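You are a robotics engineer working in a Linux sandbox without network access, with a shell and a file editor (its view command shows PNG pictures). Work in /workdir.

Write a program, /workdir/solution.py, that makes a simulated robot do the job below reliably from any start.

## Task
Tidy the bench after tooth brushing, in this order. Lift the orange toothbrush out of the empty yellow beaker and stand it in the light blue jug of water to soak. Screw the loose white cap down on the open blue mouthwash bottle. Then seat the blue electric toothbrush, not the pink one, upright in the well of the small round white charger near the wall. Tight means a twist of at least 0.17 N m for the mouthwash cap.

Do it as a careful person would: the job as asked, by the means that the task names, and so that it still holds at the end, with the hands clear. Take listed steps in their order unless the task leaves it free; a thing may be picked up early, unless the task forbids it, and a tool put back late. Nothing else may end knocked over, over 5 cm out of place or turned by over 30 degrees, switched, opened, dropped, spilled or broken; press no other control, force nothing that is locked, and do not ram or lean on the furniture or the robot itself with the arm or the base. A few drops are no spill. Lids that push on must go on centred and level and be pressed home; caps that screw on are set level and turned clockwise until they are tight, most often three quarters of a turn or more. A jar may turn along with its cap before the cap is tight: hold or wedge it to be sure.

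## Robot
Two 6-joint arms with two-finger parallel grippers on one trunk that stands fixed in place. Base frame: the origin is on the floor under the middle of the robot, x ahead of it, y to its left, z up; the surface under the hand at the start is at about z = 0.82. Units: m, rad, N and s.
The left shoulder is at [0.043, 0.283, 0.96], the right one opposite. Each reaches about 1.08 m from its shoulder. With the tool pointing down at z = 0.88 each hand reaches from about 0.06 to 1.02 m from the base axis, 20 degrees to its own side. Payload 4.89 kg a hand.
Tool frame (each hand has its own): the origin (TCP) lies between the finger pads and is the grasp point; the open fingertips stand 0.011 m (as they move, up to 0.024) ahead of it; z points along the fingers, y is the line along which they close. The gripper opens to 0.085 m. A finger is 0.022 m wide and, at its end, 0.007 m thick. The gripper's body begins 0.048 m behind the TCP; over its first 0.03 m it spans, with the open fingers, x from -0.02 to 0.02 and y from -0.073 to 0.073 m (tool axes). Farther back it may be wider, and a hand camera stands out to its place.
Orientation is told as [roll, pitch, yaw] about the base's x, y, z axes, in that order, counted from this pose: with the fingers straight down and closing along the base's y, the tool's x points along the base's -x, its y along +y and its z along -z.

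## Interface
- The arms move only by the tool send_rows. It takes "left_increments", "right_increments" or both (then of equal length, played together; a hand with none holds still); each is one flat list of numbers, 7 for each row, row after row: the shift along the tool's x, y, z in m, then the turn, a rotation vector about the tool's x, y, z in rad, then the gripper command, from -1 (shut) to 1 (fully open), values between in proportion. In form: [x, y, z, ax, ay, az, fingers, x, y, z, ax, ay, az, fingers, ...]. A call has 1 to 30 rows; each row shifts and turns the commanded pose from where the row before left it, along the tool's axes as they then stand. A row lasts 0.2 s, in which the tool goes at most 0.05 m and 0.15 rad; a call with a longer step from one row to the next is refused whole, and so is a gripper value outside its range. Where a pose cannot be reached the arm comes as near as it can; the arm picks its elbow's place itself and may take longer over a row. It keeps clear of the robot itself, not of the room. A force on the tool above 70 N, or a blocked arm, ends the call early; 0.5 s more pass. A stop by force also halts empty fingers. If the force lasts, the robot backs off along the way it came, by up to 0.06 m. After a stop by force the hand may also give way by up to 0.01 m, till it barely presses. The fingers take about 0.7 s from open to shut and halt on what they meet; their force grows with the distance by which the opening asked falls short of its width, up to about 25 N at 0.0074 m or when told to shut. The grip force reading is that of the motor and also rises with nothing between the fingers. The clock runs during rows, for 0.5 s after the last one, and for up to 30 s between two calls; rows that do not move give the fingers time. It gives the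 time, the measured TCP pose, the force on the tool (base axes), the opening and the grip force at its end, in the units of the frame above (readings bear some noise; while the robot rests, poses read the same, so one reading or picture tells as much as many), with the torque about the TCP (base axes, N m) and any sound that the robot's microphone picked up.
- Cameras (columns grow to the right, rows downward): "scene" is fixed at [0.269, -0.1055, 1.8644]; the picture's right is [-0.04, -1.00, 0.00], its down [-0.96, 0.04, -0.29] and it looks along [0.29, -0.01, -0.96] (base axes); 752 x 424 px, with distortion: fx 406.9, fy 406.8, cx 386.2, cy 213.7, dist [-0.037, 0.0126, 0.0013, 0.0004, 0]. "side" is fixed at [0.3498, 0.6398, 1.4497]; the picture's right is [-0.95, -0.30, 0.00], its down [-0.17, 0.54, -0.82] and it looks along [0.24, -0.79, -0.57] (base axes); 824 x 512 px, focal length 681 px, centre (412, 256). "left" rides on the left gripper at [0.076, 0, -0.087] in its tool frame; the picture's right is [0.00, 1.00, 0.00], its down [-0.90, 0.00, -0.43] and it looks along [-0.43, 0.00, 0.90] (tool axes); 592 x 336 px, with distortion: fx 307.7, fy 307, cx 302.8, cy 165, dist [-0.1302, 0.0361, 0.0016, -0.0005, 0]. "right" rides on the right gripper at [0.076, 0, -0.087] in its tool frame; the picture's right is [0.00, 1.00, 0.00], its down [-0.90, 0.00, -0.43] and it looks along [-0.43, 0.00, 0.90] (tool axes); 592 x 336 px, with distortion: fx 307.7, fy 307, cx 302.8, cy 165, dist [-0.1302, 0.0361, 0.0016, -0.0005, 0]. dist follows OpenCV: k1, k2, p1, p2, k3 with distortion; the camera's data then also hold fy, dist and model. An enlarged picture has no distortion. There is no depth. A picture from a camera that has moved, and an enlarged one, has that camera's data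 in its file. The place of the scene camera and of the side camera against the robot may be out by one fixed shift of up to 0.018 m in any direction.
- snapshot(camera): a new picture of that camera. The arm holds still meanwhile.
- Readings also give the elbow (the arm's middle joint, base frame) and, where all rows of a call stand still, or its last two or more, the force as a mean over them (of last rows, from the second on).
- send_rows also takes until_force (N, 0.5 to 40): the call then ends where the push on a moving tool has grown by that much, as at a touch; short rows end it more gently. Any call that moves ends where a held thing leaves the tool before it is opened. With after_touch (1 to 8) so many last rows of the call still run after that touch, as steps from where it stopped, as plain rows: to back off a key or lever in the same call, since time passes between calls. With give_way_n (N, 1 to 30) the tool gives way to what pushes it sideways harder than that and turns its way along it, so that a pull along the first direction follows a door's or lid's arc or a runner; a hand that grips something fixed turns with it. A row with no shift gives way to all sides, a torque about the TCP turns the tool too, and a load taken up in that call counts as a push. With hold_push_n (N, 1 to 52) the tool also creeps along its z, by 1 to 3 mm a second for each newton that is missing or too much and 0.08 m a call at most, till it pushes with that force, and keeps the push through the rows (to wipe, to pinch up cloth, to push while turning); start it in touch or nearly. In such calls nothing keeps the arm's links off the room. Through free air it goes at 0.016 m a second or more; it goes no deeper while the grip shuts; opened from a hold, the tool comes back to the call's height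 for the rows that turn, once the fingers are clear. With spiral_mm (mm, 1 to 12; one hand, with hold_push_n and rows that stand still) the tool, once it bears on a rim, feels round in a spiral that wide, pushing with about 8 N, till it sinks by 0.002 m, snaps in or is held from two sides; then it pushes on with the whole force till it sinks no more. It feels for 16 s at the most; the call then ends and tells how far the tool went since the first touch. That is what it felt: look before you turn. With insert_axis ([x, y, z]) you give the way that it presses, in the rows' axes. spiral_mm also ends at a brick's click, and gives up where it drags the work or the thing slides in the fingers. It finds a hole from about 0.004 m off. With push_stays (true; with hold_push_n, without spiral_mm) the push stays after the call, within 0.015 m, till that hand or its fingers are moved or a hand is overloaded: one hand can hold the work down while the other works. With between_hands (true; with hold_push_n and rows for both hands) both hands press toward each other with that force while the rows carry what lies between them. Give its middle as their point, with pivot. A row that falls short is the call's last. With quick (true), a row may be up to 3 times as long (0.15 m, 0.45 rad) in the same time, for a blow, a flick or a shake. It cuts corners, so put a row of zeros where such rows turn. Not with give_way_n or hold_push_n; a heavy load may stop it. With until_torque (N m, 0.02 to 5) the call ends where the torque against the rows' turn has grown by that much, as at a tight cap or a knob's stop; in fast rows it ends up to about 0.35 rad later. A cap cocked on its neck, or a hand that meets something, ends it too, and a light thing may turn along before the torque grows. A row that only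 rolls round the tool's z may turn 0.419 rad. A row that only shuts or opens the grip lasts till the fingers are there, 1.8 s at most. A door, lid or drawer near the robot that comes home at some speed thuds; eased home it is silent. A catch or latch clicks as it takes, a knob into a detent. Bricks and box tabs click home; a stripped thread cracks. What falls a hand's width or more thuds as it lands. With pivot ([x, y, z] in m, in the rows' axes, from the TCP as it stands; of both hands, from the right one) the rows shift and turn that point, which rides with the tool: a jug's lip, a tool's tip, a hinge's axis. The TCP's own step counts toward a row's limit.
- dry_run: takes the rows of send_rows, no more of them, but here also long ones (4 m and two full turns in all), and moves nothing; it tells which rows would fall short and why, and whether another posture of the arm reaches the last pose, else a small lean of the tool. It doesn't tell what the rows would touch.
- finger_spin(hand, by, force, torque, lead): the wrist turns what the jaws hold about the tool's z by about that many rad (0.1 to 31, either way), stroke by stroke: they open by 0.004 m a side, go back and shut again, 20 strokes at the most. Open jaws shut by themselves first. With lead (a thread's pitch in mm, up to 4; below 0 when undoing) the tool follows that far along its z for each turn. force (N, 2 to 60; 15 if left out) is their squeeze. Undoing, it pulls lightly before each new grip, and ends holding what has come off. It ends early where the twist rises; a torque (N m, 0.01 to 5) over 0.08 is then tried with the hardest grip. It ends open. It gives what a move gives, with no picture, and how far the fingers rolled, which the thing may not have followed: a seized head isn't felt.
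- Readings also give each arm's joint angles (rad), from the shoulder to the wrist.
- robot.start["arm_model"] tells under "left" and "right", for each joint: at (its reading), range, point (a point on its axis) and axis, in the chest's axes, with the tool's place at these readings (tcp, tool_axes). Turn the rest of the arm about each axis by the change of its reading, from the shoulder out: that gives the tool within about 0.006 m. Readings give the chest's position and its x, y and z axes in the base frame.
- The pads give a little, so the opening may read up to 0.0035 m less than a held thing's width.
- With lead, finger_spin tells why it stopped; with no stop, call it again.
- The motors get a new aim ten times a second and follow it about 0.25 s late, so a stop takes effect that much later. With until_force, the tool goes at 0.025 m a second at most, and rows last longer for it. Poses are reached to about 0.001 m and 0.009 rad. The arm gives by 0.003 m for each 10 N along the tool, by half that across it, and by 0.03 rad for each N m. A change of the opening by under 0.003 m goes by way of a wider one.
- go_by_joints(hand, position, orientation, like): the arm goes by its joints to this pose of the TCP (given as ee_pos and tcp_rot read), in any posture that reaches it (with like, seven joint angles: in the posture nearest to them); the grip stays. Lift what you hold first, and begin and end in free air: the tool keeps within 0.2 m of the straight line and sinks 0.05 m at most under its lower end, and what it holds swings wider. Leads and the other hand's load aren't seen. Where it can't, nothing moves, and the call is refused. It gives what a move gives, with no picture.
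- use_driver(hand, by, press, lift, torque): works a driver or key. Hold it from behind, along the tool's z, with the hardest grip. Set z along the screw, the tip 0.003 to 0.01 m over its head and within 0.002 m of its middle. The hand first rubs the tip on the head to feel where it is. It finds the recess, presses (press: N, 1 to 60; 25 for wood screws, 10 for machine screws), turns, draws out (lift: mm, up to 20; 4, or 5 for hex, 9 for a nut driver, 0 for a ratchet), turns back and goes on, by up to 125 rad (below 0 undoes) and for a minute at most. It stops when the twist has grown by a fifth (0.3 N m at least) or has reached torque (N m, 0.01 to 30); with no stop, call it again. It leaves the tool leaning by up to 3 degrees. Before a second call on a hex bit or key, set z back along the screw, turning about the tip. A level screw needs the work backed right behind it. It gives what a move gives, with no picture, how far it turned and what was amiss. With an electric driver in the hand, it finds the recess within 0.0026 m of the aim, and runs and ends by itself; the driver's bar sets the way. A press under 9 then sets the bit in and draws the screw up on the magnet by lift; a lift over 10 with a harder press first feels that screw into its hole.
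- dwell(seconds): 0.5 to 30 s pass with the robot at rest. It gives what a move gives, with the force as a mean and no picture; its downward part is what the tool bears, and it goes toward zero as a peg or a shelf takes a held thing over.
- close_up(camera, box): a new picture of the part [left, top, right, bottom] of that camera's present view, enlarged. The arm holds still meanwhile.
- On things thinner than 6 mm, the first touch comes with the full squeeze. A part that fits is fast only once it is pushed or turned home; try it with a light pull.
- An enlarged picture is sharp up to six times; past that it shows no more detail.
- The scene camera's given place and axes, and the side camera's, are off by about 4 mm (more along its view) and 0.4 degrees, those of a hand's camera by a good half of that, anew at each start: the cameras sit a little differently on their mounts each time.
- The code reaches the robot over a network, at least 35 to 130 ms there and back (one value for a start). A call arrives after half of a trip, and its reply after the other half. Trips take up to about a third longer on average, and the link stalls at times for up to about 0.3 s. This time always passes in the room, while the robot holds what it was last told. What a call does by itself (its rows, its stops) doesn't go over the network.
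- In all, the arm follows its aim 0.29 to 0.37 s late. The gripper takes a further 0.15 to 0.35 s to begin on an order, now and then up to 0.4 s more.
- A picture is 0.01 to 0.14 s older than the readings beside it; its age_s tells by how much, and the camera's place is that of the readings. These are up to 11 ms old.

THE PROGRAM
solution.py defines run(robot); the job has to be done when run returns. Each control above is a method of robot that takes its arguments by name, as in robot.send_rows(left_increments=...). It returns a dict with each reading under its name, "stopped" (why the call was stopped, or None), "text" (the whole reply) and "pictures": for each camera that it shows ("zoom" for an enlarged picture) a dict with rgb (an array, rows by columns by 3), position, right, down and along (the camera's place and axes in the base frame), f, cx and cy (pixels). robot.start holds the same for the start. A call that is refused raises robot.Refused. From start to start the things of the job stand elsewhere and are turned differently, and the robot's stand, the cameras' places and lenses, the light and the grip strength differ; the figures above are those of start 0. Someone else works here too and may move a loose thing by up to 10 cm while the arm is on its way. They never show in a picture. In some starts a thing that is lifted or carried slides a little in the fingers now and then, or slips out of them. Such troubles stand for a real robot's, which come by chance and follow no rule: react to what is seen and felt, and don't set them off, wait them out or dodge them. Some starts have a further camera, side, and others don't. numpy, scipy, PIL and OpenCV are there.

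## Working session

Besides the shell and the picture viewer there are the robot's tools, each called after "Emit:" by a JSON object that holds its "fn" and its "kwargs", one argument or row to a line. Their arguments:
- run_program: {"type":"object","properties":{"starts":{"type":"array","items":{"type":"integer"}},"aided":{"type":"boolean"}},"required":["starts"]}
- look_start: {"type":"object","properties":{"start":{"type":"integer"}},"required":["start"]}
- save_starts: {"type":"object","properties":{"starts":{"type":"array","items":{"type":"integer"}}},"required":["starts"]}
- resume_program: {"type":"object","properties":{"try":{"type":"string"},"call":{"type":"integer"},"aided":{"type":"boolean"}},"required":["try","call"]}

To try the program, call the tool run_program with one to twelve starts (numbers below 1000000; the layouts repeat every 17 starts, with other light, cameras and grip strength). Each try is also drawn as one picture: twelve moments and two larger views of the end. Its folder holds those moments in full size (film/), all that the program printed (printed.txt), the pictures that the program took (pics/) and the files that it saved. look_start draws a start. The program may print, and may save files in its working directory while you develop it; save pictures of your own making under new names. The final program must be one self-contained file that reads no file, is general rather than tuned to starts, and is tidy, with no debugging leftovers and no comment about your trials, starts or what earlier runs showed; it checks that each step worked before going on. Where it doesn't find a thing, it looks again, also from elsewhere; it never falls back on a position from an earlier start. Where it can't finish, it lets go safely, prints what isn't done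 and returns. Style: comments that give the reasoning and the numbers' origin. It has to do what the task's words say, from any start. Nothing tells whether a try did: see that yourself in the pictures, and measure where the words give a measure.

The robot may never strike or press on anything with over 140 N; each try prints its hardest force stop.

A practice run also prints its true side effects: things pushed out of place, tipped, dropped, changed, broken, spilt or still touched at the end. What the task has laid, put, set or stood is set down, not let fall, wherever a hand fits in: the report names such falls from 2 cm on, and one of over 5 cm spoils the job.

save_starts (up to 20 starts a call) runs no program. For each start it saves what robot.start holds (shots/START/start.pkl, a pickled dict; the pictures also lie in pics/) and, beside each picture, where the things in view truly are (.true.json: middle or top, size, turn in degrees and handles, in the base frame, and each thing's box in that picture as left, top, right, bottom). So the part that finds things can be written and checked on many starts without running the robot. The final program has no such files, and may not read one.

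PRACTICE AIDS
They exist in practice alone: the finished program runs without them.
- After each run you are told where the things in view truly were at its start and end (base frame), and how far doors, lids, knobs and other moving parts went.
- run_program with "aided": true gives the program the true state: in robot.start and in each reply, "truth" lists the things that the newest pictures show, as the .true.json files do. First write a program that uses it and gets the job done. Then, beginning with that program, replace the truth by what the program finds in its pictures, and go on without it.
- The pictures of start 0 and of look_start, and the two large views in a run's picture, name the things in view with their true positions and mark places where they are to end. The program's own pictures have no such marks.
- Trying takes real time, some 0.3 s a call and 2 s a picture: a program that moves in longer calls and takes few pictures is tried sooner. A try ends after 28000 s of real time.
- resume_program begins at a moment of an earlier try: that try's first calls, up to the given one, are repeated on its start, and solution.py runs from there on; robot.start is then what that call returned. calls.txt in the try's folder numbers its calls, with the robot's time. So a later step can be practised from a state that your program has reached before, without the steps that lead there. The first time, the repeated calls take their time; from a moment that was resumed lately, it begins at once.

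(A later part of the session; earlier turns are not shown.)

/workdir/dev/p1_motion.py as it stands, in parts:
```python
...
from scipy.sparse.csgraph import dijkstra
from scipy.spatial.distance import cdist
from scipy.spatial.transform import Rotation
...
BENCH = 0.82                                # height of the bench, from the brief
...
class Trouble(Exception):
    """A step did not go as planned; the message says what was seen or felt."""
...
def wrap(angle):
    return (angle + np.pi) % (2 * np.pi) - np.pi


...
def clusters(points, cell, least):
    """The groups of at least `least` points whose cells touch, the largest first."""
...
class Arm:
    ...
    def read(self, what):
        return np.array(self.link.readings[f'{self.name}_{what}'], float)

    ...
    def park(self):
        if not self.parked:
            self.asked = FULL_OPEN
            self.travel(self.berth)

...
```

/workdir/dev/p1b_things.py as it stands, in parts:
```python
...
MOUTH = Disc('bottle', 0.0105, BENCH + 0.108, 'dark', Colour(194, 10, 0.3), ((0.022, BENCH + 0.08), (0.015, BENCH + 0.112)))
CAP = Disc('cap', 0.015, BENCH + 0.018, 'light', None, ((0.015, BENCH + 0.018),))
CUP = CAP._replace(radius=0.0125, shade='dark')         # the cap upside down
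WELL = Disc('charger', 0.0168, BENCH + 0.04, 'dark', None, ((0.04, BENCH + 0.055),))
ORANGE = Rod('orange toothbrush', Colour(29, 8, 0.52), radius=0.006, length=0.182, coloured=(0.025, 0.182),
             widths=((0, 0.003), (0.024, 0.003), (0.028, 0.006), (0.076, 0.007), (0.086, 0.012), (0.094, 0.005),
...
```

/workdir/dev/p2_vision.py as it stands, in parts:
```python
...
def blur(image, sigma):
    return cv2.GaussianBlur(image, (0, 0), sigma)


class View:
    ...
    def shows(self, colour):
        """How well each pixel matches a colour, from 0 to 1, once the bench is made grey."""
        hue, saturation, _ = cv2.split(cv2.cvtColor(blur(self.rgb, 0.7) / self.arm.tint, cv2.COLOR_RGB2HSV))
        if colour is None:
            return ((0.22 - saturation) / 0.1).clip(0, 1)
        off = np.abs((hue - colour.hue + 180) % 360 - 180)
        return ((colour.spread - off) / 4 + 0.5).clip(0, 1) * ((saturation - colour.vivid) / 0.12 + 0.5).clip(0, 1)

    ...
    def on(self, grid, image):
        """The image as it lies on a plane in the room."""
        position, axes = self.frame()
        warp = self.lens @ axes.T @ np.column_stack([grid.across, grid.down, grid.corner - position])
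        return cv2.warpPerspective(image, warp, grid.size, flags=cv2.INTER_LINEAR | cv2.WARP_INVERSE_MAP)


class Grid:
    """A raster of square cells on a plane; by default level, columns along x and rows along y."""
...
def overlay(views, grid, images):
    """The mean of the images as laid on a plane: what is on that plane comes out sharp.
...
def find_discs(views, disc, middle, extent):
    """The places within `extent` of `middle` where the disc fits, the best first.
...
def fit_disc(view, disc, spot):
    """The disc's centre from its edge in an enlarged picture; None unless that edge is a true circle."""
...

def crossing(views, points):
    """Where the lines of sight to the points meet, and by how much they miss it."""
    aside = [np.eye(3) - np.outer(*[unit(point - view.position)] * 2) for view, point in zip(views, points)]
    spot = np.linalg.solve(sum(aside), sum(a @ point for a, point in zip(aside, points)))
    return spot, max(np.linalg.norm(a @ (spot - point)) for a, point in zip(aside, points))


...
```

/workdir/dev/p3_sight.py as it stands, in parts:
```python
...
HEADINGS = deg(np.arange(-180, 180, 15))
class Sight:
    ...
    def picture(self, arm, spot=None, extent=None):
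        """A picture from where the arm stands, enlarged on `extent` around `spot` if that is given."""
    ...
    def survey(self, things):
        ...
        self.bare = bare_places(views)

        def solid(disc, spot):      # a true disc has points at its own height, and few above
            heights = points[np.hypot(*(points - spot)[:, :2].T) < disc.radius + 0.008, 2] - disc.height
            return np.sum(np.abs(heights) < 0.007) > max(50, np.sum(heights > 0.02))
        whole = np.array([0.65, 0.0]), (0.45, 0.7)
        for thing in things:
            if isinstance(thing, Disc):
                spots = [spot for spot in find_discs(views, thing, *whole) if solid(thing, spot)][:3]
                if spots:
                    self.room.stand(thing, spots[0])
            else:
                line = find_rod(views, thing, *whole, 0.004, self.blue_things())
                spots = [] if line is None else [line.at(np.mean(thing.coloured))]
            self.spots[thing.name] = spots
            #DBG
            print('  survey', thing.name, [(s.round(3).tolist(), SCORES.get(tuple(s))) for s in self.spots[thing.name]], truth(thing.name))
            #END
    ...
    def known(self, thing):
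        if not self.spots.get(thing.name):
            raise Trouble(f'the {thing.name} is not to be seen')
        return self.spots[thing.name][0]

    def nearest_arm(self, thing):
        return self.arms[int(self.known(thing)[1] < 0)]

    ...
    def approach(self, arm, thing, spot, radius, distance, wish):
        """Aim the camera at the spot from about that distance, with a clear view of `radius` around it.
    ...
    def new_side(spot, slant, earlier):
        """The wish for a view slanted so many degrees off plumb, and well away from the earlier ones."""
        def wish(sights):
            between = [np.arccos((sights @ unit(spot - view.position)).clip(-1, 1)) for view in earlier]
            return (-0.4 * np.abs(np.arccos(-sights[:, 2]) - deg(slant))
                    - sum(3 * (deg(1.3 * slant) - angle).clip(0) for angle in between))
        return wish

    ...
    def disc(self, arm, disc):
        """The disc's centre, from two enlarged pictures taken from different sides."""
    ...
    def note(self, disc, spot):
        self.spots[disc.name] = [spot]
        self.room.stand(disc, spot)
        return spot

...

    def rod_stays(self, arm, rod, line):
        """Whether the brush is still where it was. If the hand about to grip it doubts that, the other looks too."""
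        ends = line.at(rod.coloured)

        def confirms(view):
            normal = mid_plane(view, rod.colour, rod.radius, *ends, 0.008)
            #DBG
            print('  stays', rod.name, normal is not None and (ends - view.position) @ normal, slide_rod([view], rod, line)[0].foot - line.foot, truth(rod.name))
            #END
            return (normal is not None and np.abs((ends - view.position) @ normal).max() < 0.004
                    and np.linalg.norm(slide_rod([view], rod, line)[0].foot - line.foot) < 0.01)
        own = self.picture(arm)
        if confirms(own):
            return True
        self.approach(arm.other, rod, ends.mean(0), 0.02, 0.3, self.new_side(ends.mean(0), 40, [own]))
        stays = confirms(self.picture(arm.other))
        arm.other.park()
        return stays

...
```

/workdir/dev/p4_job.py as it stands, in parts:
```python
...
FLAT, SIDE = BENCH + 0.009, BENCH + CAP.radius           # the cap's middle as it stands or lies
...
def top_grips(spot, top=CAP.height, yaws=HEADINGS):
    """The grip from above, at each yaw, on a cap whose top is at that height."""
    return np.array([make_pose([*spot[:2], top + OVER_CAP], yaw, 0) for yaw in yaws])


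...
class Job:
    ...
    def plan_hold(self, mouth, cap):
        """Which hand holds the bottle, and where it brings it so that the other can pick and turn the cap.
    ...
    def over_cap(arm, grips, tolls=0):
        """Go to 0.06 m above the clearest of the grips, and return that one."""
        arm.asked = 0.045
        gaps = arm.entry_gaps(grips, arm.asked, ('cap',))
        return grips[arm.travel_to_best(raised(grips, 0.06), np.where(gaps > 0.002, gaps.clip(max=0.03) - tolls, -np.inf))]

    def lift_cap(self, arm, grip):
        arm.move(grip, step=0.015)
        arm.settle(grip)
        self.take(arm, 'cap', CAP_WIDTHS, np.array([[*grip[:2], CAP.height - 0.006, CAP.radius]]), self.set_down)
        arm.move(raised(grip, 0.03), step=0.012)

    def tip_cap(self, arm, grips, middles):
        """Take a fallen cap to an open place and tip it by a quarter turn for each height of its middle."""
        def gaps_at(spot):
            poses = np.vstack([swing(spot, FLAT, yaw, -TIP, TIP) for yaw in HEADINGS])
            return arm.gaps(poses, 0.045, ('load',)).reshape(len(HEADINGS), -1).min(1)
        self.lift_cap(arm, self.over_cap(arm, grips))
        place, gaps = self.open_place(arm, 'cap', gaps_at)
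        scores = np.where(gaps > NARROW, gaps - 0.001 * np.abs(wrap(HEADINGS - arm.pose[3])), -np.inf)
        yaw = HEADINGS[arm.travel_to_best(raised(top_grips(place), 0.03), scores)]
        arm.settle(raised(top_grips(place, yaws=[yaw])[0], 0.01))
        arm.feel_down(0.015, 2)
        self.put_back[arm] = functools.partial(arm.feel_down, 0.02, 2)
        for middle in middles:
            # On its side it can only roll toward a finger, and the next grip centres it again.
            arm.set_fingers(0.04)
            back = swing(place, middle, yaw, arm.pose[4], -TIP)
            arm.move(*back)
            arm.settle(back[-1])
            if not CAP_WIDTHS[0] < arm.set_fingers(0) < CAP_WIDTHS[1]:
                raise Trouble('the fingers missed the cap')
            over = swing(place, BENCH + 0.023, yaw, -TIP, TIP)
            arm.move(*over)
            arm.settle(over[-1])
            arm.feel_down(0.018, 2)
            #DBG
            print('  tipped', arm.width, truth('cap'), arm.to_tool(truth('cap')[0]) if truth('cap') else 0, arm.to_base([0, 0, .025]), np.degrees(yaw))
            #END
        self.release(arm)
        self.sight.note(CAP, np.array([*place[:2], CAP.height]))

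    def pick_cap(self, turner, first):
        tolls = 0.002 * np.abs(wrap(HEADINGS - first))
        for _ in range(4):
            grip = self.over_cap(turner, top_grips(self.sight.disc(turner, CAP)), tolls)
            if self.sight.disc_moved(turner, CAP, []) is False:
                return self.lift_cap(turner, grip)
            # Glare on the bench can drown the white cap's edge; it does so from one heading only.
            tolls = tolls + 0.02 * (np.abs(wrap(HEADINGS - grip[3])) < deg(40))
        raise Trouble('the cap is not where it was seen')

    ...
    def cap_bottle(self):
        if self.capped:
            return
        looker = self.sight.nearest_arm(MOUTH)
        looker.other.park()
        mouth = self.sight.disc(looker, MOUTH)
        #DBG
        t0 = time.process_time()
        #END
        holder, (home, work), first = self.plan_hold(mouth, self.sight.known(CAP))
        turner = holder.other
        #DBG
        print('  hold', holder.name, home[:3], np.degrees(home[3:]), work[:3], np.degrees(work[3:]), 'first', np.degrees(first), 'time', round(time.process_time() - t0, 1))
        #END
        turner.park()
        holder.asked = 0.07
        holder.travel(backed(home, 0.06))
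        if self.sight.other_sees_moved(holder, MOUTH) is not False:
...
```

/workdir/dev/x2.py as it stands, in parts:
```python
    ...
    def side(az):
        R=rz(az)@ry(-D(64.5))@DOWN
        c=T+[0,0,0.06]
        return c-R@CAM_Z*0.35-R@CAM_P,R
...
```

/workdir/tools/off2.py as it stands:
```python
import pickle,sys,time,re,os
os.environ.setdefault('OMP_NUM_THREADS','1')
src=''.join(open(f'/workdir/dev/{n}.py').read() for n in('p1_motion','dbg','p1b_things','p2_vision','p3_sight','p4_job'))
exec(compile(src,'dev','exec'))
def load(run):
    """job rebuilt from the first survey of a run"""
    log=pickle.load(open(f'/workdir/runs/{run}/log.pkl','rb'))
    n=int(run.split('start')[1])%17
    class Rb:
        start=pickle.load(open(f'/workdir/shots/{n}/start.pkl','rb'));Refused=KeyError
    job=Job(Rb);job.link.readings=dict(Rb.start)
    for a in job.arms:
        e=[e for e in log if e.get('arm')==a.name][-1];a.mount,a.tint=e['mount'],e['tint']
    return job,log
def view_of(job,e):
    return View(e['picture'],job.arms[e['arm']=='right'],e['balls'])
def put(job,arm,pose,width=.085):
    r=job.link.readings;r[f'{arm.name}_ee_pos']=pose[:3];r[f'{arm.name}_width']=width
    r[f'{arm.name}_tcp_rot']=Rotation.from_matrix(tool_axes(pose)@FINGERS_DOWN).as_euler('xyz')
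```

View /workdir/m.png

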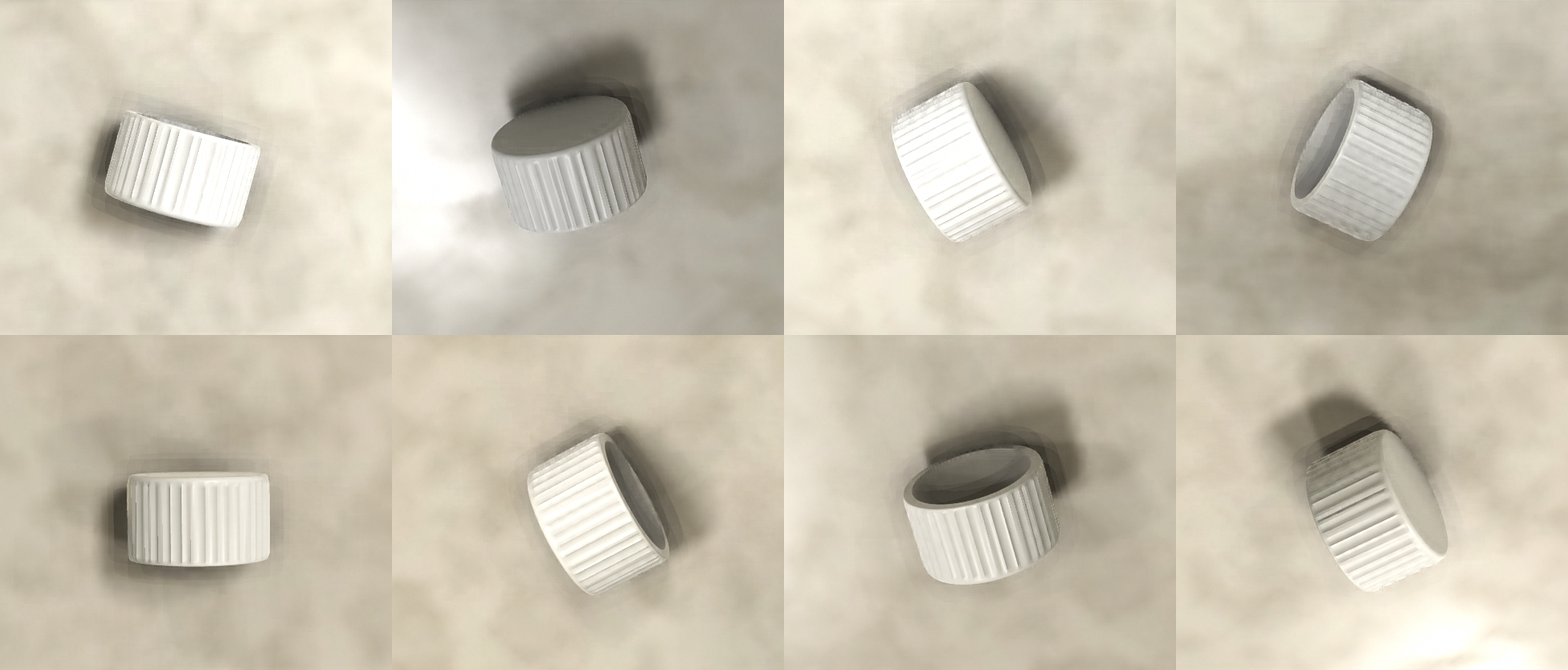

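```bash
cd /workdir && cat > /tmp/lump.py <<'EOF'
exec(open('/workdir/tools/off2.py').read())
from scipy.spatial import cKDTree
for run in sys.argv[1:]:
    job,log=load(run)
    for i,e in enumerate(log):
        if 'points' not in e: continue
        P=e['points'].astype(float);vs=[view_of(job,x) for x in log[i-32:i]][::2]
        print(run,i,log[i-1]['truth']['mouthwash cap']['centre'],log[i-1]['truth']['mouthwash cap'].get('tilt'))
        high=P[:,2]>BENCH+.04
        low=P[~high];low=low[cKDTree(P[high,:2]).query(low[:,:2])[0]>.008]
        for c in clusters(low,.006,30):
            m=np.median(c,0);ext=np.percentile(np.hypot(*(c-m)[:,:2].T),90)
            if .008<ext<.03 and len(c)>60:
                g=Grid([*m[:2],np.percentile(c[:,2],80)],.008,.002)
                w=overlay(vs,g,[v.shows(None) for v in vs]).mean();b=overlay(vs,g,[(v.rgb/v.arm.tint).mean(2).astype(np.float32) for v in vs]).mean()
                if w>.3: print('    ',m.round(3),len(c),'r90',ext.round(3),'top',np.percentile(c[:,2],90).round(3),'white',round(float(w),2),'bright',round(float(b),2))
EOF
python3 /tmp/lump.py 019_start22 019_start30 017_start18 017_start20 017_start25 017_start41
```

```text
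019_start22 32 [0.47, 0.08, 0.829] 0
     [0.47  0.081 0.837] 1263 r90 0.021 top 0.842 white 1.0 bright 1.12
     [ 1.186 -0.326  0.835] 164 r90 0.025 top 0.841 white 0.81 bright 0.45
     [0.721 0.593 0.836] 141 r90 0.015 top 0.841 white 0.45 bright 0.55
     [ 1.147 -0.432  0.836] 128 r90 0.027 top 0.841 white 0.93 bright 0.57
     [1.092 0.88  0.837] 79 r90 0.011 top 0.844 white 0.66 bright 0.38
     [ 1.013 -0.263  0.834] 75 r90 0.019 top 0.838 white 0.95 bright 0.46
     [0.777 0.583 0.834] 74 r90 0.023 top 0.839 white 0.33 bright 0.56
     [ 1.016 -0.595  0.834] 64 r90 0.016 top 0.846 white 1.0 bright 0.66
019_start22 68 [0.435, 0.122, 0.835] 90
     [0.434 0.123 0.842] 1471 r90 0.021 top 0.852 white 1.0 bright 1.14
     [ 0.957 -0.337  0.835] 674 r90 0.027 top 0.842 white 0.98 bright 0.85
     [0.823 0.523 0.84 ] 544 r90 0.026 top 0.851 white 0.78 bright 0.63
     [0.847 0.343 0.837] 354 r90 0.029 top 0.85 white 0.82 bright 0.6
     [ 1.013 -0.667  0.835] 142 r90 0.025 top 0.845 white 0.67 bright 0.41
     [0.723 0.601 0.834] 120 r90 0.016 top 0.839 white 0.4 bright 0.59
     [ 1.01  -0.258  0.835] 111 r90 0.024 top 0.841 white 0.94 bright 0.39
     [ 0.661 -0.662  0.834] 104 r90 0.015 top 0.839 white 0.59 bright 0.68
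     [ 0.682 -0.415  0.833] 100 r90 0.017 top 0.838 white 0.86 bright 0.78
     [ 0.784 -0.657  0.834] 89 r90 0.02 top 0.846 white 0.54 bright 0.39
     [ 0.561 -0.369  0.836] 86 r90 0.013 top 0.841 white 0.71 bright 0.68
     [0.681 0.398 0.834] 82 r90 0.026 top 0.839 white 0.59 bright 0.65
     [0.724 0.131 0.833] 80 r90 0.024 top 0.836 white 0.91 bright 0.72
     [ 0.795 -0.689  0.839] 73 r90 0.01 top 0.843 white 0.7 bright 0.35
     [ 1.068 -0.719  0.84 ] 70 r90 0.009 top 0.846 white 0.67 bright 0.35
     [ 0.544 -0.136  0.836] 61 r90 0.016 top 0.849 white 0.69 bright 0.78
019_start30 32 [0.42, 0.08, 0.829] 0
     [0.419 0.08  0.837] 1274 r90 0.021 top 0.842 white 1.0 bright 1.17
     [0.99  0.291 0.834] 124 r90 0.022 top 0.843 white 0.98 bright 0.64
     [ 0.85  -0.279  0.834] 103 r90 0.023 top 0.842 white 0.88 bright 0.69
     [ 1.111 -0.333  0.836] 96 r90 0.015 top 0.841 white 0.85 bright 0.45
     [ 0.805 -0.12   0.834] 86 r90 0.013 top 0.84 white 1.0 bright 0.69
     [ 0.486 -0.015  0.834] 79 r90 0.017 top 0.84 white 0.49 bright 0.69
     [ 1.054 -0.628  0.839] 76 r90 0.01 top 0.85 white 0.57 bright 0.5
     [ 0.984 -0.092  0.834] 76 r90 0.015 top 0.837 white 1.0 bright 0.85
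     [ 1.038 -0.434  0.834] 72 r90 0.019 top 0.838 white 1.0 bright 0.75
     [ 0.598 -0.026  0.838] 71 r90 0.019 top 0.846 white 0.74 bright 0.7
     [1.06  0.313 0.844] 67 r90 0.014 top 0.853 white 0.99 bright 0.72
     [1.002 0.421 0.836] 67 r90 0.019 top 0.841 white 0.99 bright 0.59
     [ 0.616 -0.697  0.833] 66 r90 0.023 top 0.837 white 0.32 bright 0.49
019_start30 68 [0.413, 0.18, 0.835] 90
     [0.411 0.181 0.842] 1462 r90 0.021 top 0.852 white 1.0 bright 1.17
     [0.777 0.507 0.841] 351 r90 0.016 top 0.851 white 0.56 bright 0.67
     [0.725 0.583 0.838] 277 r90 0.022 top 0.851 white 0.53 bright 0.58
     [0.997 0.292 0.834] 221 r90 0.026 top 0.838 white 0.99 bright 0.61
     [ 0.995 -0.195  0.837] 191 r90 0.02 top 0.847 white 0.97 bright 0.63
     [ 0.826 -0.276  0.834] 159 r90 0.024 top 0.84 white 1.0 bright 0.76
     [0.782 0.152 0.838] 158 r90 0.015 top 0.843 white 0.86 bright 0.69
     [0.805 0.346 0.836] 146 r90 0.016 top 0.848 white 0.92 bright 0.53
     [ 1.025 -0.737  0.839] 143 r90 0.026 top 0.845 white 0.57 bright 0.29
     [ 0.745 -0.689  0.839] 128 r90 0.01 top 0.845 white 0.81 bright 0.34
     [0.996 0.417 0.839] 93 r90 0.02 top 0.844 white 0.99 bright 0.59
     [ 0.956 -0.614  0.843] 91 r90 0.013 top 0.852 white 1.0 bright 0.58
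     [1.056 0.615 0.846] 89 r90 0.017 top 0.851 white 0.88 bright 0.53
     [ 1.103 -0.328  0.835] 86 r90 0.024 top 0.84 white 0.92 bright 0.45
     [ 0.661 -0.617  0.842] 76 r90 0.01 top 0.852 white 0.65 bright 0.46
     [ 0.705 -0.16   0.834] 70 r90 0.029 top 0.838 white 0.66 bright 0.57
     [ 1.055 -0.627  0.838] 68 r90 0.008 top 0.843 white 0.59 bright 0.5
     [0.782 0.592 0.841] 68 r90 0.012 top 0.849 white 0.98 bright 0.56
     [0.678 0.584 0.834] 62 r90 0.015 top 0.836 white 0.63 bright 0.57
017_start18 32 [0.42, 0.03, 0.829] 0
     [0.419 0.03  0.837] 1390 r90 0.022 top 0.843 white 1.0 bright 1.13
     [ 0.904 -0.464  0.834] 353 r90 0.026 top 0.839 white 1.0 bright 0.85
     [ 0.993 -0.242  0.835] 258 r90 0.027 top 0.842 white 0.91 bright 0.59
     [ 0.667 -0.676  0.84 ] 156 r90 0.012 top 0.847 white 0.35 bright 0.44
     [1.001 0.606 0.84 ] 115 r90 0.028 top 0.845 white 1.0 bright 0.42
     [ 0.695 -0.612  0.836] 114 r90 0.016 top 0.841 white 0.99 bright 0.57
     [0.783 0.541 0.838] 108 r90 0.01 top 0.85 white 0.94 bright 0.52
     [ 1.115 -0.428  0.835] 108 r90 0.02 top 0.84 white 0.66 bright 0.43
     [0.631 0.213 0.833] 104 r90 0.017 top 0.836 white 0.82 bright 0.76
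     [0.802 0.088 0.833] 86 r90 0.019 top 0.838 white 0.68 bright 0.64
     [ 0.838 -0.331  0.834] 81 r90 0.017 top 0.838 white 0.99 bright 0.74
     [ 0.965 -0.653  0.833] 72 r90 0.024 top 0.837 white 1.0 bright 0.57
017_start18 86 [0.488, 0.013, 0.829] 180
     [0.488 0.013 0.836] 1267 r90 0.022 top 0.843 white 1.0 bright 0.52
     [ 0.907 -0.382  0.836] 761 r90 0.03 top 0.842 white 1.0 bright 0.77
     [ 0.901 -0.46   0.835] 455 r90 0.02 top 0.841 white 1.0 bright 0.86
     [0.996 0.238 0.834] 128 r90 0.016 top 0.837 white 0.88 bright 0.6
     [ 0.84  -0.326  0.834] 109 r90 0.028 top 0.841 white 0.97 bright 0.68
     [ 0.702 -0.615  0.834] 102 r90 0.02 top 0.839 white 0.99 bright 0.58
     [ 1.07  -0.629  0.842] 101 r90 0.016 top 0.849 white 0.78 bright 0.6
     [ 1.103 -0.42   0.835] 101 r90 0.024 top 0.841 white 0.49 bright 0.42
     [ 0.983 -0.231  0.834] 95 r90 0.02 top 0.844 white 0.83 bright 0.5
     [ 0.596 -0.129  0.835] 86 r90 0.017 top 0.843 white 0.89 bright 0.75
     [ 0.611 -0.074  0.834] 79 r90 0.017 top 0.842 white 0.93 bright 0.66
     [ 0.996 -0.287  0.836] 69 r90 0.02 top 0.841 white 0.95 bright 0.62
     [ 0.729 -0.704  0.834] 67 r90 0.027 top 0.842 white 0.54 bright 0.4
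     [ 1.085 -0.46   0.836] 62 r90 0.021 top 0.842 white 0.96 bright 0.67
     [ 0.859 -0.512  0.834] 61 r90 0.01 top 0.839 white 1.0 bright 0.51
017_start18 153 [0.488, 0.013, 0.829] 180
     [0.488 0.014 0.837] 1320 r90 0.022 top 0.843 white 1.0 bright 0.54
     [ 0.901 -0.46   0.835] 495 r90 0.022 top 0.84 white 1.0 bright 0.89
     [ 0.993 -0.257  0.835] 209 r90 0.03 top 0.846 white 0.91 bright 0.61
     [0.996 0.223 0.834] 150 r90 0.024 top 0.842 white 0.96 bright 0.61
     [ 0.973 -0.73   0.834] 139 r90 0.029 top 0.838 white 0.67 bright 0.43
     [ 0.839 -0.328  0.834] 129 r90 0.027 top 0.84 white 0.98 bright 0.71
     [ 1.022 -0.784  0.838] 119 r90 0.017 top 0.846 white 0.67 bright 0.34
     [ 0.964 -0.651  0.836] 116 r90 0.028 top 0.842 white 1.0 bright 0.61
     [ 1.121 -0.422  0.835] 111 r90 0.019 top 0.842 white 0.45 bright 0.4
     [ 0.614 -0.079  0.836] 99 r90 0.024 top 0.844 white 0.95 bright 0.62
     [ 0.697 -0.614  0.834] 81 r90 0.013 top 0.841 white 0.99 bright 0.59
     [0.769 0.485 0.834] 79 r90 0.022 top 0.841 white 0.97 bright 0.59
     [ 0.728 -0.701  0.836] 77 r90 0.024 top 0.849 white 0.6 bright 0.42
     [1.04  0.274 0.841] 76 r90 0.01 top 0.846 white 0.95 bright 0.54
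     [ 0.81  -0.176  0.842] 73 r90 0.014 top 0.85 white 0.97 bright 0.56
     [0.913 0.201 0.833] 68 r90 0.027 top 0.836 white 0.87 bright 0.6
017_start18 221 [0.488, 0.013, 0.829] 180
     [0.489 0.014 0.836] 1289 r90 0.023 top 0.842 white 1.0 bright 0.56
     [ 0.906 -0.384  0.836] 808 r90 0.029 top 0.843 white 1.0 bright 0.79
     [0.77  0.476 0.839] 235 r90 0.025 top 0.853 white 0.97 bright 0.64
     [ 0.665 -0.678  0.839] 213 r90 0.019 top 0.847 white 0.4 bright 0.44
     [ 0.763 -0.485  0.834] 151 r90 0.021 top 0.839 white 0.96 bright 0.62
     [ 1.09  -0.461  0.835] 114 r90 0.023 top 0.842 white 0.83 bright 0.6
     [0.807 0.086 0.834] 104 r90 0.019 top 0.844 white 0.7 bright 0.67
     [ 0.602 -0.077  0.836] 102 r90 0.015 top 0.844 white 0.8 bright 0.69
     [0.997 0.236 0.833] 93 r90 0.021 top 0.836 white 0.88 bright 0.6
     [ 0.965 -0.719  0.835] 91 r90 0.018 top 0.84 white 0.67 bright 0.37
     [ 0.919 -0.783  0.835] 89 r90 0.024 top 0.839 white 0.67 bright 0.4
     [ 1.059 -0.622  0.85 ] 85 r90 0.017 top 0.856 white 0.74 bright 0.53
     [ 0.743 -0.71   0.835] 83 r90 0.018 top 0.841 white 0.87 bright 0.42
     [ 0.936 -0.319  0.836] 74 r90 0.023 top 0.842 white 0.95 bright 0.42
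     [1.001 0.363 0.838] 71 r90 0.025 top 0.844 white 1.0 bright 0.58
     [ 0.808 -0.173  0.837] 68 r90 0.009 top 0.85 white 1.0 bright 0.6
     [ 1.116 -0.426  0.842] 67 r90 0.011 top 0.851 white 0.6 bright 0.39
     [0.998 0.153 0.836] 64 r90 0.01 top 0.842 white 1.0 bright 0.67
     [0.9   0.187 0.834] 63 r90 0.018 top 0.838 white 0.92 bright 0.63
     [0.783 0.553 0.839] 63 r90 0.009 top 0.853 white 1.0 bright 0.59
     [ 0.966 -0.671  0.833] 62 r90 0.029 top 0.838 white 1.0 bright 0.56
     [ 0.7   -0.613  0.835] 61 r90 0.018 top 0.84 white 0.99 bright 0.58
017_start18 289 [0.488, 0.013, 0.829] 180
     [0.488 0.014 0.837] 1261 r90 0.022 top 0.843 white 1.0 bright 0.55
     [ 0.902 -0.46   0.835] 550 r90 0.022 top 0.841 white 1.0 bright 0.87
     [0.725 0.537 0.836] 284 r90 0.022 top 0.845 white 0.41 bright 0.59
     [0.771 0.468 0.839] 189 r90 0.023 top 0.845 white 0.97 bright 0.68
     [ 0.843 -0.331  0.834] 138 r90 0.026 top 0.84 white 0.97 bright 0.7
     [ 0.965 -0.655  0.834] 117 r90 0.014 top 0.841 white 1.0 bright 0.58
     [ 0.995 -0.757  0.834] 116 r90 0.027 top 0.839 white 0.67 bright 0.4
     [ 0.603 -0.074  0.835] 111 r90 0.018 top 0.84 white 0.82 bright 0.68
     [0.802 0.091 0.836] 100 r90 0.01 top 0.844 white 0.65 bright 0.69
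     [0.774 0.541 0.836] 86 r90 0.012 top 0.844 white 0.99 bright 0.62
     [0.996 0.163 0.84 ] 68 r90 0.014 top 0.852 white 1.0 bright 0.6
     [0.655 0.079 0.835] 65 r90 0.016 top 0.843 white 0.84 bright 0.72
017_start20 32 [0.37, 0.08, 0.829] 0
     [0.369 0.081 0.837] 1330 r90 0.022 top 0.843 white 1.0 bright 1.11
     [0.723 0.52  0.838] 263 r90 0.026 top 0.844 white 0.76 bright 0.63
     [ 0.794 -0.275  0.836] 167 r90 0.017 top 0.845 white 0.87 bright 0.66
     [0.736 0.591 0.839] 127 r90 0.012 top 0.849 white 0.95 bright 0.57
     [ 0.998 -0.822  0.838] 84 r90 0.028 top 0.85 white 0.67 bright 0.5
     [ 1.041 -0.221  0.844] 80 r90 0.015 top 0.851 white 0.55 bright 0.37
     [ 0.576 -0.051  0.834] 72 r90 0.022 top 0.84 white 0.9 bright 0.63
     [ 0.66  -0.24   0.835] 67 r90 0.016 top 0.846 white 0.74 bright 0.71
     [1.009 0.461 0.845] 66 r90 0.015 top 0.85 white 0.75 bright 0.75
     [0.982 0.806 0.834] 65 r90 0.03 top 0.841 white 0.67 bright 0.29
     [ 0.937 -0.089  0.834] 62 r90 0.02 top 0.839 white 1.0 bright 0.86
017_start25 32 [0.42, 0.13, 0.829] 0
     [0.42  0.131 0.837] 1392 r90 0.022 top 0.843 white 1.0 bright 1.15
     [ 0.664 -0.582  0.841] 216 r90 0.025 top 0.852 white 0.31 bright 0.45
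     [ 1.    -0.053  0.834] 178 r90 0.028 top 0.838 white 1.0 bright 0.78
     [0.775 0.571 0.836] 134 r90 0.015 top 0.847 white 0.84 bright 0.62
     [ 1.115 -0.322  0.839] 132 r90 0.028 top 0.846 white 0.44 bright 0.56
     [1.004 0.47  0.837] 131 r90 0.021 top 0.842 white 1.0 bright 0.58
     [ 1.081 -0.365  0.835] 130 r90 0.02 top 0.842 white 1.0 bright 0.73
     [ 0.917 -0.644  0.833] 113 r90 0.019 top 0.839 white 1.0 bright 0.6
     [1.016 0.709 0.837] 89 r90 0.017 top 0.852 white 0.33 bright 0.15
     [ 0.995 -0.158  0.835] 85 r90 0.02 top 0.845 white 0.92 bright 0.63
     [0.781 0.637 0.847] 82 r90 0.013 top 0.852 white 0.94 bright 0.59
     [ 0.966 -0.636  0.834] 75 r90 0.029 top 0.839 white 1.0 bright 0.55
     [0.591 0.027 0.834] 66 r90 0.023 top 0.839 white 0.88 bright 0.79
     [1.024 0.432 0.835] 66 r90 0.013 top 0.84 white 0.95 bright 0.63
     [ 0.569 -0.668  0.834] 61 r90 0.011 top 0.836 white 0.64 bright 0.79
017_start25 104 [0.359, 0.179, 0.923] 0
     [0.997 0.335 0.833] 179 r90 0.024 top 0.837 white 1.0 bright 0.65
     [1.001 0.469 0.838] 122 r90 0.017 top 0.845 white 1.0 bright 0.62
     [1.009 0.7   0.836] 98 r90 0.023 top 0.851 white 0.33 bright 0.15
     [ 0.734 -0.623  0.836] 98 r90 0.026 top 0.841 white 0.38 bright 0.36
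     [ 0.94  -0.217  0.834] 80 r90 0.029 top 0.84 white 0.91 bright 0.42
     [ 0.625 -0.389  0.834] 78 r90 0.018 top 0.839 white 0.9 bright 0.72
     [ 0.571 -0.67   0.834] 70 r90 0.009 top 0.838 white 0.75 bright 0.83
     [ 1.125 -0.329  0.835] 69 r90 0.012 top 0.84 white 0.7 bright 0.59
     [ 0.994 -0.43   0.834] 63 r90 0.015 top 0.841 white 0.84 bright 0.65
     [ 0.518 -0.02   0.833] 61 r90 0.02 top 0.835 white 0.84 bright 0.67
017_start41 32 [0.47, 0.08, 0.829] 0
     [0.471 0.08  0.836] 1256 r90 0.022 top 0.841 white 1.0 bright 1.16
     [ 1.134 -0.418  0.835] 214 r90 0.028 top 0.842 white 1.0 bright 0.76
     [ 0.963 -0.773  0.837] 166 r90 0.023 top 0.844 white 0.67 bright 0.36
     [ 0.659 -0.652  0.839] 144 r90 0.021 top 0.85 white 0.73 bright 0.67
     [0.778 0.582 0.833] 101 r90 0.024 top 0.835 white 0.37 bright 0.55
     [0.723 0.594 0.835] 93 r90 0.013 top 0.842 white 0.51 bright 0.55
     [ 1.039 -0.196  0.836] 83 r90 0.018 top 0.845 white 0.75 bright 0.59
     [ 1.074 -0.724  0.836] 83 r90 0.014 top 0.846 white 0.67 bright 0.33
     [0.808 0.171 0.835] 83 r90 0.019 top 0.841 white 0.69 bright 0.78
     [0.836 0.594 0.838] 73 r90 0.018 top 0.846 white 0.94 bright 0.63
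     [ 1.012 -0.594  0.835] 66 r90 0.018 top 0.845 white 1.0 bright 0.59
     [ 0.859 -0.117  0.84 ] 65 r90 0.009 top 0.851 white 0.99 bright 0.61
```

```bash
cd /workdir && cat > /tmp/ed.py <<'EOF'
def sub(f,a,b):
    f='/workdir/dev/'+f+'.py';s=open(f).read();assert s.count(a)==1,(f,a,s.count(a));open(f,'w').write(s.replace(a,b))
EOF
python3 - <<'EOF'
exec(open('/tmp/ed.py').read())
sub('p1_motion','from scipy.spatial.distance import cdist','from scipy.spatial import KDTree\nfrom scipy.spatial.distance import cdist')
sub('p2_vision','''def crossing(views, points):''','''def find_cap(views, points):
    """The top of the cap whichever way up it lies, or None: it is the largest lump that is low, small and white."""
    high = points[:, 2] > BENCH + 0.04
    low = points[~high]
    # The cap gives some 1300 points, and they spread 0.007 m beyond its edge.
    for lump in clusters(low[KDTree(points[high, :2]).query(low[:, :2])[0] > 0.008], 0.006, 850):
        middle, top = np.median(lump, 0), np.percentile(lump[:, 2], 90)
        white = overlay(views, Grid(middle, 0.008, 0.002), [view.shows(None) for view in views]).mean()
        if white > 0.9 and np.percentile(np.hypot(*(lump - middle)[:, :2].T), 90) < CAP.radius + 0.011:
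            return np.array([*middle[:2], min(CAP.height, ON_SIDE, key=lambda height: abs(height + 0.003 - top))])
    return None


def rib_heading(view, spot):
    """The way that the ribs run on a cap that lies on its side, or None if none show."""
    plan = blur(view.on(Grid(spot, 0.007, 0.0002), view.grey), 1)
    down, across = np.gradient(plan)
    # Squared as complex numbers, the slopes on both flanks of a rib add up.
    squares = (across + 1j * down) ** 2
    #DBG
    print('     ribs', np.degrees(np.angle(-squares.sum()) / 2).round(1), abs(squares.sum()) / np.abs(squares).sum())
    #END
    return np.angle(-squares.sum()) / 2 if abs(squares.sum()) > 0.6 * np.abs(squares).sum() else None


def crossing(views, points):''')
sub('p1b_things','''CUP = CAP._replace(radius=0.0125, shade='dark')         # the cap upside down
''','''CUP = CAP._replace(radius=0.0125, shade='dark')         # the cap upside down
ON_SIDE = BENCH + 2 * CAP.radius                        # its height as it lies on its side
''')
sub('p3_sight','''                spots = [spot for spot in find_discs(views, thing, *whole) if solid(thing, spot)][:3]
''','''                spots = [find_cap(views, points)] if thing is CAP else []
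                spots = [spot for spot in spots + find_discs(views, thing, *whole)
                         if spot is not None and solid(thing, spot)][:3]
''')
sub('p3_sight','''- spot)[:, :2].T) < disc.radius + 0.008, 2] - disc.height''','''- spot)[:, :2].T) < disc.radius + 0.008, 2] - spot[2]''')
sub('p3_sight','''    def rod_stays(self''','''    def cap_axis(self, arm):
        """The heading of the axis of a cap that lies on its side."""
        spot, tried = self.known(CAP), []
        for slant in (4, 20, 20):
            self.approach(arm, CAP, spot, CAP.radius, 0.23, self.new_side(spot, slant, tried))
            tried.append(self.picture(arm, spot, 2 * CAP.radius))
            yaw = rib_heading(tried[-1], spot)
            if yaw is not None:
                return yaw
        raise Trouble('the ribs of the fallen cap do not show')

    def cap_is_hollow(self, arm):
        """Whether the cap shows its inside from above."""
        spot = self.known(CAP)
        self.approach(arm, CAP, spot, CAP.radius, 0.23, self.new_side(spot, 4, []))
        view = self.picture(arm, spot, 2 * CAP.radius)
        for guess in find_discs([view], CUP, spot, 0.012)[:1]:
            centre = fit_disc(view, CUP, guess)
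            if centre is not None:
                self.note(CAP, centre)
                return True
        return False

    def rod_stays(self''')
sub('p4_job','''    def pick_cap(self''','''    def right_cap(self):
        """A cap that has slipped out of the fingers can lie any way up; tip it onto its open end."""
        arm = self.sight.nearest_arm(CAP)
        arm.other.park()
        if self.sight.known(CAP)[2] == ON_SIDE:
            yaw = self.sight.cap_axis(arm)
            self.tip_cap(arm, [yaw, wrap(yaw + np.pi)], (SIDE,))
        if self.sight.cap_is_hollow(arm):
            self.tip_cap(arm, HEADINGS, (FLAT, SIDE))
        return self.sight.disc(arm, CAP)

    def pick_cap(self''')
sub('p4_job','''def tip_cap(self, arm, grips, middles):''','''def tip_cap(self, arm, yaws, middles):''')
sub('p4_job','''        self.lift_cap(arm, self.over_cap(arm, grips))
''','''        self.lift_cap(arm, self.over_cap(arm, top_grips(self.sight.known(CAP), yaws=yaws)))
''')
sub('p4_job','''        looker = self.sight.nearest_arm(MOUTH)
''','''        cap = self.right_cap()
        looker = self.sight.nearest_arm(MOUTH)
''')
sub('p4_job','''self.plan_hold(mouth, self.sight.known(CAP))''','''self.plan_hold(mouth, cap)''')
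EOF
cat > /tmp/lump.py <<'EOF'
exec(open('/workdir/tools/off2.py').read())
for run in sys.argv[1:]:
    try: job,log=load(run)
    except Exception as e: print(run,e);continue
    for i,e in enumerate(log):
        if 'points' not in e: continue
        P=e['points'].astype(float);vs=[view_of(job,x) for x in log[i-32:i]][::2]
        t=log[i-1]['truth'].get('mouthwash cap',{});print(run,i,t.get('centre'),t.get('tilt'),find_cap(vs,P))
    for e in log:
        if 'picture' in e and e['by'][-1]=='run_' and e['spot'] is not None:
            rib_heading(view_of(job,e),np.array([*e['spot'][:2],ON_SIDE])+[.001,-.001,0])
EOF
ls -d runs/01[2-9]*; python3 /tmp/lump.py $(ls runs | grep '^01[5-9]')
```

```text
runs/012_start0
runs/012_start15
runs/012_start7
runs/012_start9
runs/013_start0
runs/014_start0
runs/015_start0
runs/015_start15
runs/015_start2
runs/015_start7
runs/016_start17
runs/016_start21
runs/016_start23
runs/016_start24
runs/016_start27
runs/016_start30
runs/017_start18
runs/017_start20
runs/017_start22
runs/017_start25
runs/017_start28
runs/017_start29
runs/017_start31
runs/017_start32
runs/017_start33
runs/017_start40
runs/017_start41
runs/017_start43
runs/018_start18
runs/018_start22
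runs/018_start30
runs/019_start18
runs/019_start22
runs/019_start30
015_start0 32 [0.42, 0.08, 0.829] 0 [0.4198 0.0809 0.838 ]
015_start0 100 [0.42, 0.08, 0.829] 0 [0.4198 0.0808 0.838 ]
015_start0 172 [0.42, 0.08, 0.829] 0 [0.42   0.0803 0.838 ]
015_start0 229 [0.42, 0.08, 0.829] 0 [0.4198 0.0801 0.838 ]
015_start0 270 [0.42, 0.08, 0.829] 0 [0.4199 0.0794 0.838 ]
015_start15 32 [0.47, 0.08, 0.829] 0 [0.4696 0.0802 0.838 ]
015_start15 106 [0.47, 0.08, 0.829] 0 [0.4699 0.0795 0.838 ]
015_start15 180 [0.47, 0.08, 0.829] 0 [0.4706 0.0801 0.838 ]
015_start15 221 [0.47, 0.08, 0.829] 0 [0.4707 0.0805 0.838 ]
015_start15 295 [0.47, 0.08, 0.829] 0 [0.4709 0.08   0.838 ]
015_start2 32 [0.47, 0.13, 0.829] 0 [0.4699 0.1308 0.838 ]
015_start7 32 [0.47, 0.08, 0.829] 0 [0.4708 0.0799 0.838 ]
015_start7 103 [0.47, 0.08, 0.829] 0 [0.4706 0.0795 0.838 ]
015_start7 174 [0.47, 0.08, 0.829] 0 [0.4707 0.0799 0.838 ]
015_start7 248 [0.47, 0.08, 0.829] 0 [0.4708 0.0798 0.838 ]
015_start7 297 [0.47, 0.08, 0.829] 0 [0.4709 0.0796 0.838 ]
015_start7 351 [0.573, 0.279, 0.923] 0 None
015_start7 395 [0.573, 0.279, 0.923] 0 None
015_start7 439 [0.573, 0.279, 0.923] 0 None
016_start17 32 [0.42, 0.08, 0.829] 0 [0.4211 0.0803 0.838 ]
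016_start21 32 [0.47, 0.03, 0.829] 0 [0.4692 0.0282 0.838 ]
016_start23 32 [0.42, 0.08, 0.829] 0 [0.419  0.0796 0.838 ]
016_start23 157 [0.46, 0.366, 0.923] 0 None
016_start23 230 [0.46, 0.366, 0.923] 0 None
016_start23 304 [0.46, 0.366, 0.923] 0 None
016_start24 32 [0.47, 0.08, 0.829] 0 [0.4695 0.0804 0.838 ]
016_start24 94 [0.574, 0.275, 0.923] 0 None
016_start27 32 [0.42, 0.08, 0.829] 0 [0.4185 0.0793 0.838 ]
016_start30 32 [0.42, 0.08, 0.829] 0 [0.4203 0.0805 0.838 ]
016_start30 89 [0.42, 0.08, 0.829] 0 [0.4201 0.0811 0.838 ]
017_start18 32 [0.42, 0.03, 0.829] 0 [0.4187 0.0296 0.838 ]
017_start18 86 [0.488, 0.013, 0.829] 180 [0.4878 0.0133 0.838 ]
017_start18 153 [0.488, 0.013, 0.829] 180 [0.4878 0.0138 0.838 ]
017_start18 221 [0.488, 0.013, 0.829] 180 [0.4887 0.0141 0.838 ]
017_start18 289 [0.488, 0.013, 0.829] 180 [0.4882 0.0136 0.838 ]
017_start20 32 [0.37, 0.08, 0.829] 0 [0.3693 0.081  0.838 ]
017_start22 32 [0.47, 0.08, 0.829] 0 [0.4706 0.0811 0.838 ]
017_start25 32 [0.42, 0.13, 0.829] 0 [0.4201 0.1312 0.838 ]
017_start25 104 [0.359, 0.179, 0.923] 0 None
017_start28 [Errno 2] No such file or directory: '/workdir/runs/017_start28/log.pkl'
017_start29 32 [0.42, 0.13, 0.829] 0 [0.4193 0.1309 0.838 ]
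017_start31 32 [0.47, 0.08, 0.829] 0 [0.47  0.081 0.838]
017_start32 [Errno 2] No such file or directory: '/workdir/runs/017_start32/log.pkl'
017_start33 [Errno 2] No such file or directory: '/workdir/runs/017_start33/log.pkl'
017_start40 32 [0.42, 0.08, 0.829] 0 [0.4191 0.0808 0.838 ]
017_start40 112 [0.46, 0.373, 0.923] 0 None
017_start40 177 [0.46, 0.373, 0.923] 0 None
017_start40 251 [0.46, 0.373, 0.923] 0 None
017_start41 32 [0.47, 0.08, 0.829] 0 [0.4708 0.08   0.838 ]
017_start43 32 [0.47, 0.08, 0.829] 0 [0.4696 0.0805 0.838 ]Traceback (most recent call last):
  File "/tmp/lump.py", line 8, in <module>
    t=log[i-1]['truth'].get('mouthwash cap',{});print(run,i,t.get('centre'),t.get('tilt'),find_cap(vs,P))
                                                                                          ~~~~~~~~^^^^^^
  File "dev", line 949, in find_cap
  File "dev", line 695, in shows
TypeError: unsupported operand type(s) for /: 'float' and 'NoneType'
```

```bash
cd /workdir && python3 /tmp/lump.py 019_start22 019_start30; grep -h "^SIDE" runs/019_start{22,30}/dbg.txt; grep -n "cap" runs/017_start18/dbg.txt | sed -n 1,30p | cut -c1-170
```

```text
019_start22 32 [0.47, 0.08, 0.829] 0 [0.4702 0.0808 0.838 ]
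019_start22 68 [0.435, 0.122, 0.835] 90 [0.4338 0.1233 0.85  ]
     ribs 59.1 0.7782361
     ribs 58.9 0.95729494
     ribs 58.6 0.79826564
     ribs 59.6 0.27350548
019_start30 32 [0.42, 0.08, 0.829] 0 [0.4194 0.0799 0.838 ]
019_start30 68 [0.413, 0.18, 0.835] 90 [0.4111 0.1807 0.85  ]
     ribs 74.3 0.93298274
     ribs 74.4 0.7405434
     ribs 74.2 0.9219195
     ribs 74.6 0.9347456
SIDE ([0.435, 0.122, 0.835], 149.0, 90) -119.88986822303897
SIDE ([0.435, 0.122, 0.835], 149.0, 90)
SIDE ([0.413, 0.18, 0.835], -14.0, 90) 75.28394796616566
SIDE ([0.413, 0.18, 0.835], -14.0, 90)
40:  survey cap [([0.419, 0.029, 0.838], 0.94), ([0.698, 0.533, 0.838], 0.79)] ([0.42, 0.03, 0.829], -90.0, 0)
112:     fit cap [0.4196 0.0302 0.0147] on 70 of 90
114:     fit cap [0.4195 0.0299 0.0148] on 70 of 90
115:  disc cap right [0.4197 0.0299 0.8375] miss 0.08 ([0.42, 0.03, 0.829], -90.0, 0)
117:     fit cap [0.4202 0.0297 0.015 ] on 53 of 90
118:  stays cap [0.4202 0.0297 0.8375] [0.4197 0.0299 0.8375] ([0.42, 0.03, 0.829], -90.0, 0)
121:  SLID cap [  75.2 -147.9  142.7] t 294.0 w 0.0 ([0.488, 0.013, 0.829], -91.0, 180)
122:Trouble in screwing the cap down on the mouthwash bottle: the right arm did not arrive: stopped in row 11 (right hand): the held thing left the tool; the commanded po
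123:  SLID cap [ -2.1  -0.1 147.4] t 303.0 w 0.0 ([0.488, 0.013, 0.829], -91.0, 180)
161:  survey cap [([0.699, 0.532, 0.838], 0.78), ([0.792, -0.45, 0.838], 0.5)] ([0.488, 0.013, 0.829], -91.0, 180)
182:  SLID cap [-182.   147.4 -490.2] t 440.7 w 0.0432 ([0.488, 0.013, 0.829], -91.0, 180)
189:     fit cap [0.7023 0.5432 0.0172] on 36 of 72
190:     fit cap [0.7029 0.5477 0.0171] on 41 of 90
191:     fit cap [0.6489 0.5525 0.0168] on 24 of 62
193:     fit cap [0.6971 0.5416 0.0169] on 40 of 90
194:     fit cap [0.6982 0.543  0.0164] on 32 of 88
195:     fit cap [0.645  0.5465 0.016 ] on 23 of 65
197:     fit cap [0.7021 0.5349 0.0168] on 32 of 90
198:     fit cap [0.7027 0.5349 0.0173] on 42 of 90
199:     fit cap [0.651  0.5392 0.0158] on 17 of 65
201:     fit cap [0.7093 0.5396 0.0159] on 22 of 87
202:     fit cap [0.7108 0.5396 0.0158] on 37 of 89
204:     fit cap [ 0.7953 -0.4382  0.017 ] on 26 of 46
205:     fit cap [ 0.6811 -0.4056  0.0157] on 19 of 60
206:     fit cap [ 0.7205 -0.4633  0.0156] on 12 of 53
208:     fit cap [ 0.8736 -0.5581  0.0163] on 19 of 55
209:     fit cap [ 0.7888 -0.3827  0.0147] on 25 of 66
210:Trouble in screwing the cap down on the mouthwash bottle: the cap is not to be seen.
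248:  survey cap [([0.698, 0.533, 0.838], 0.79), ([0.792, -0.45, 0.838], 0.5)] ([0.488, 0.013, 0.829], -91.0, 180)
275:     fit cap [0.7018 0.5448 0.0175] on 49 of 79
```

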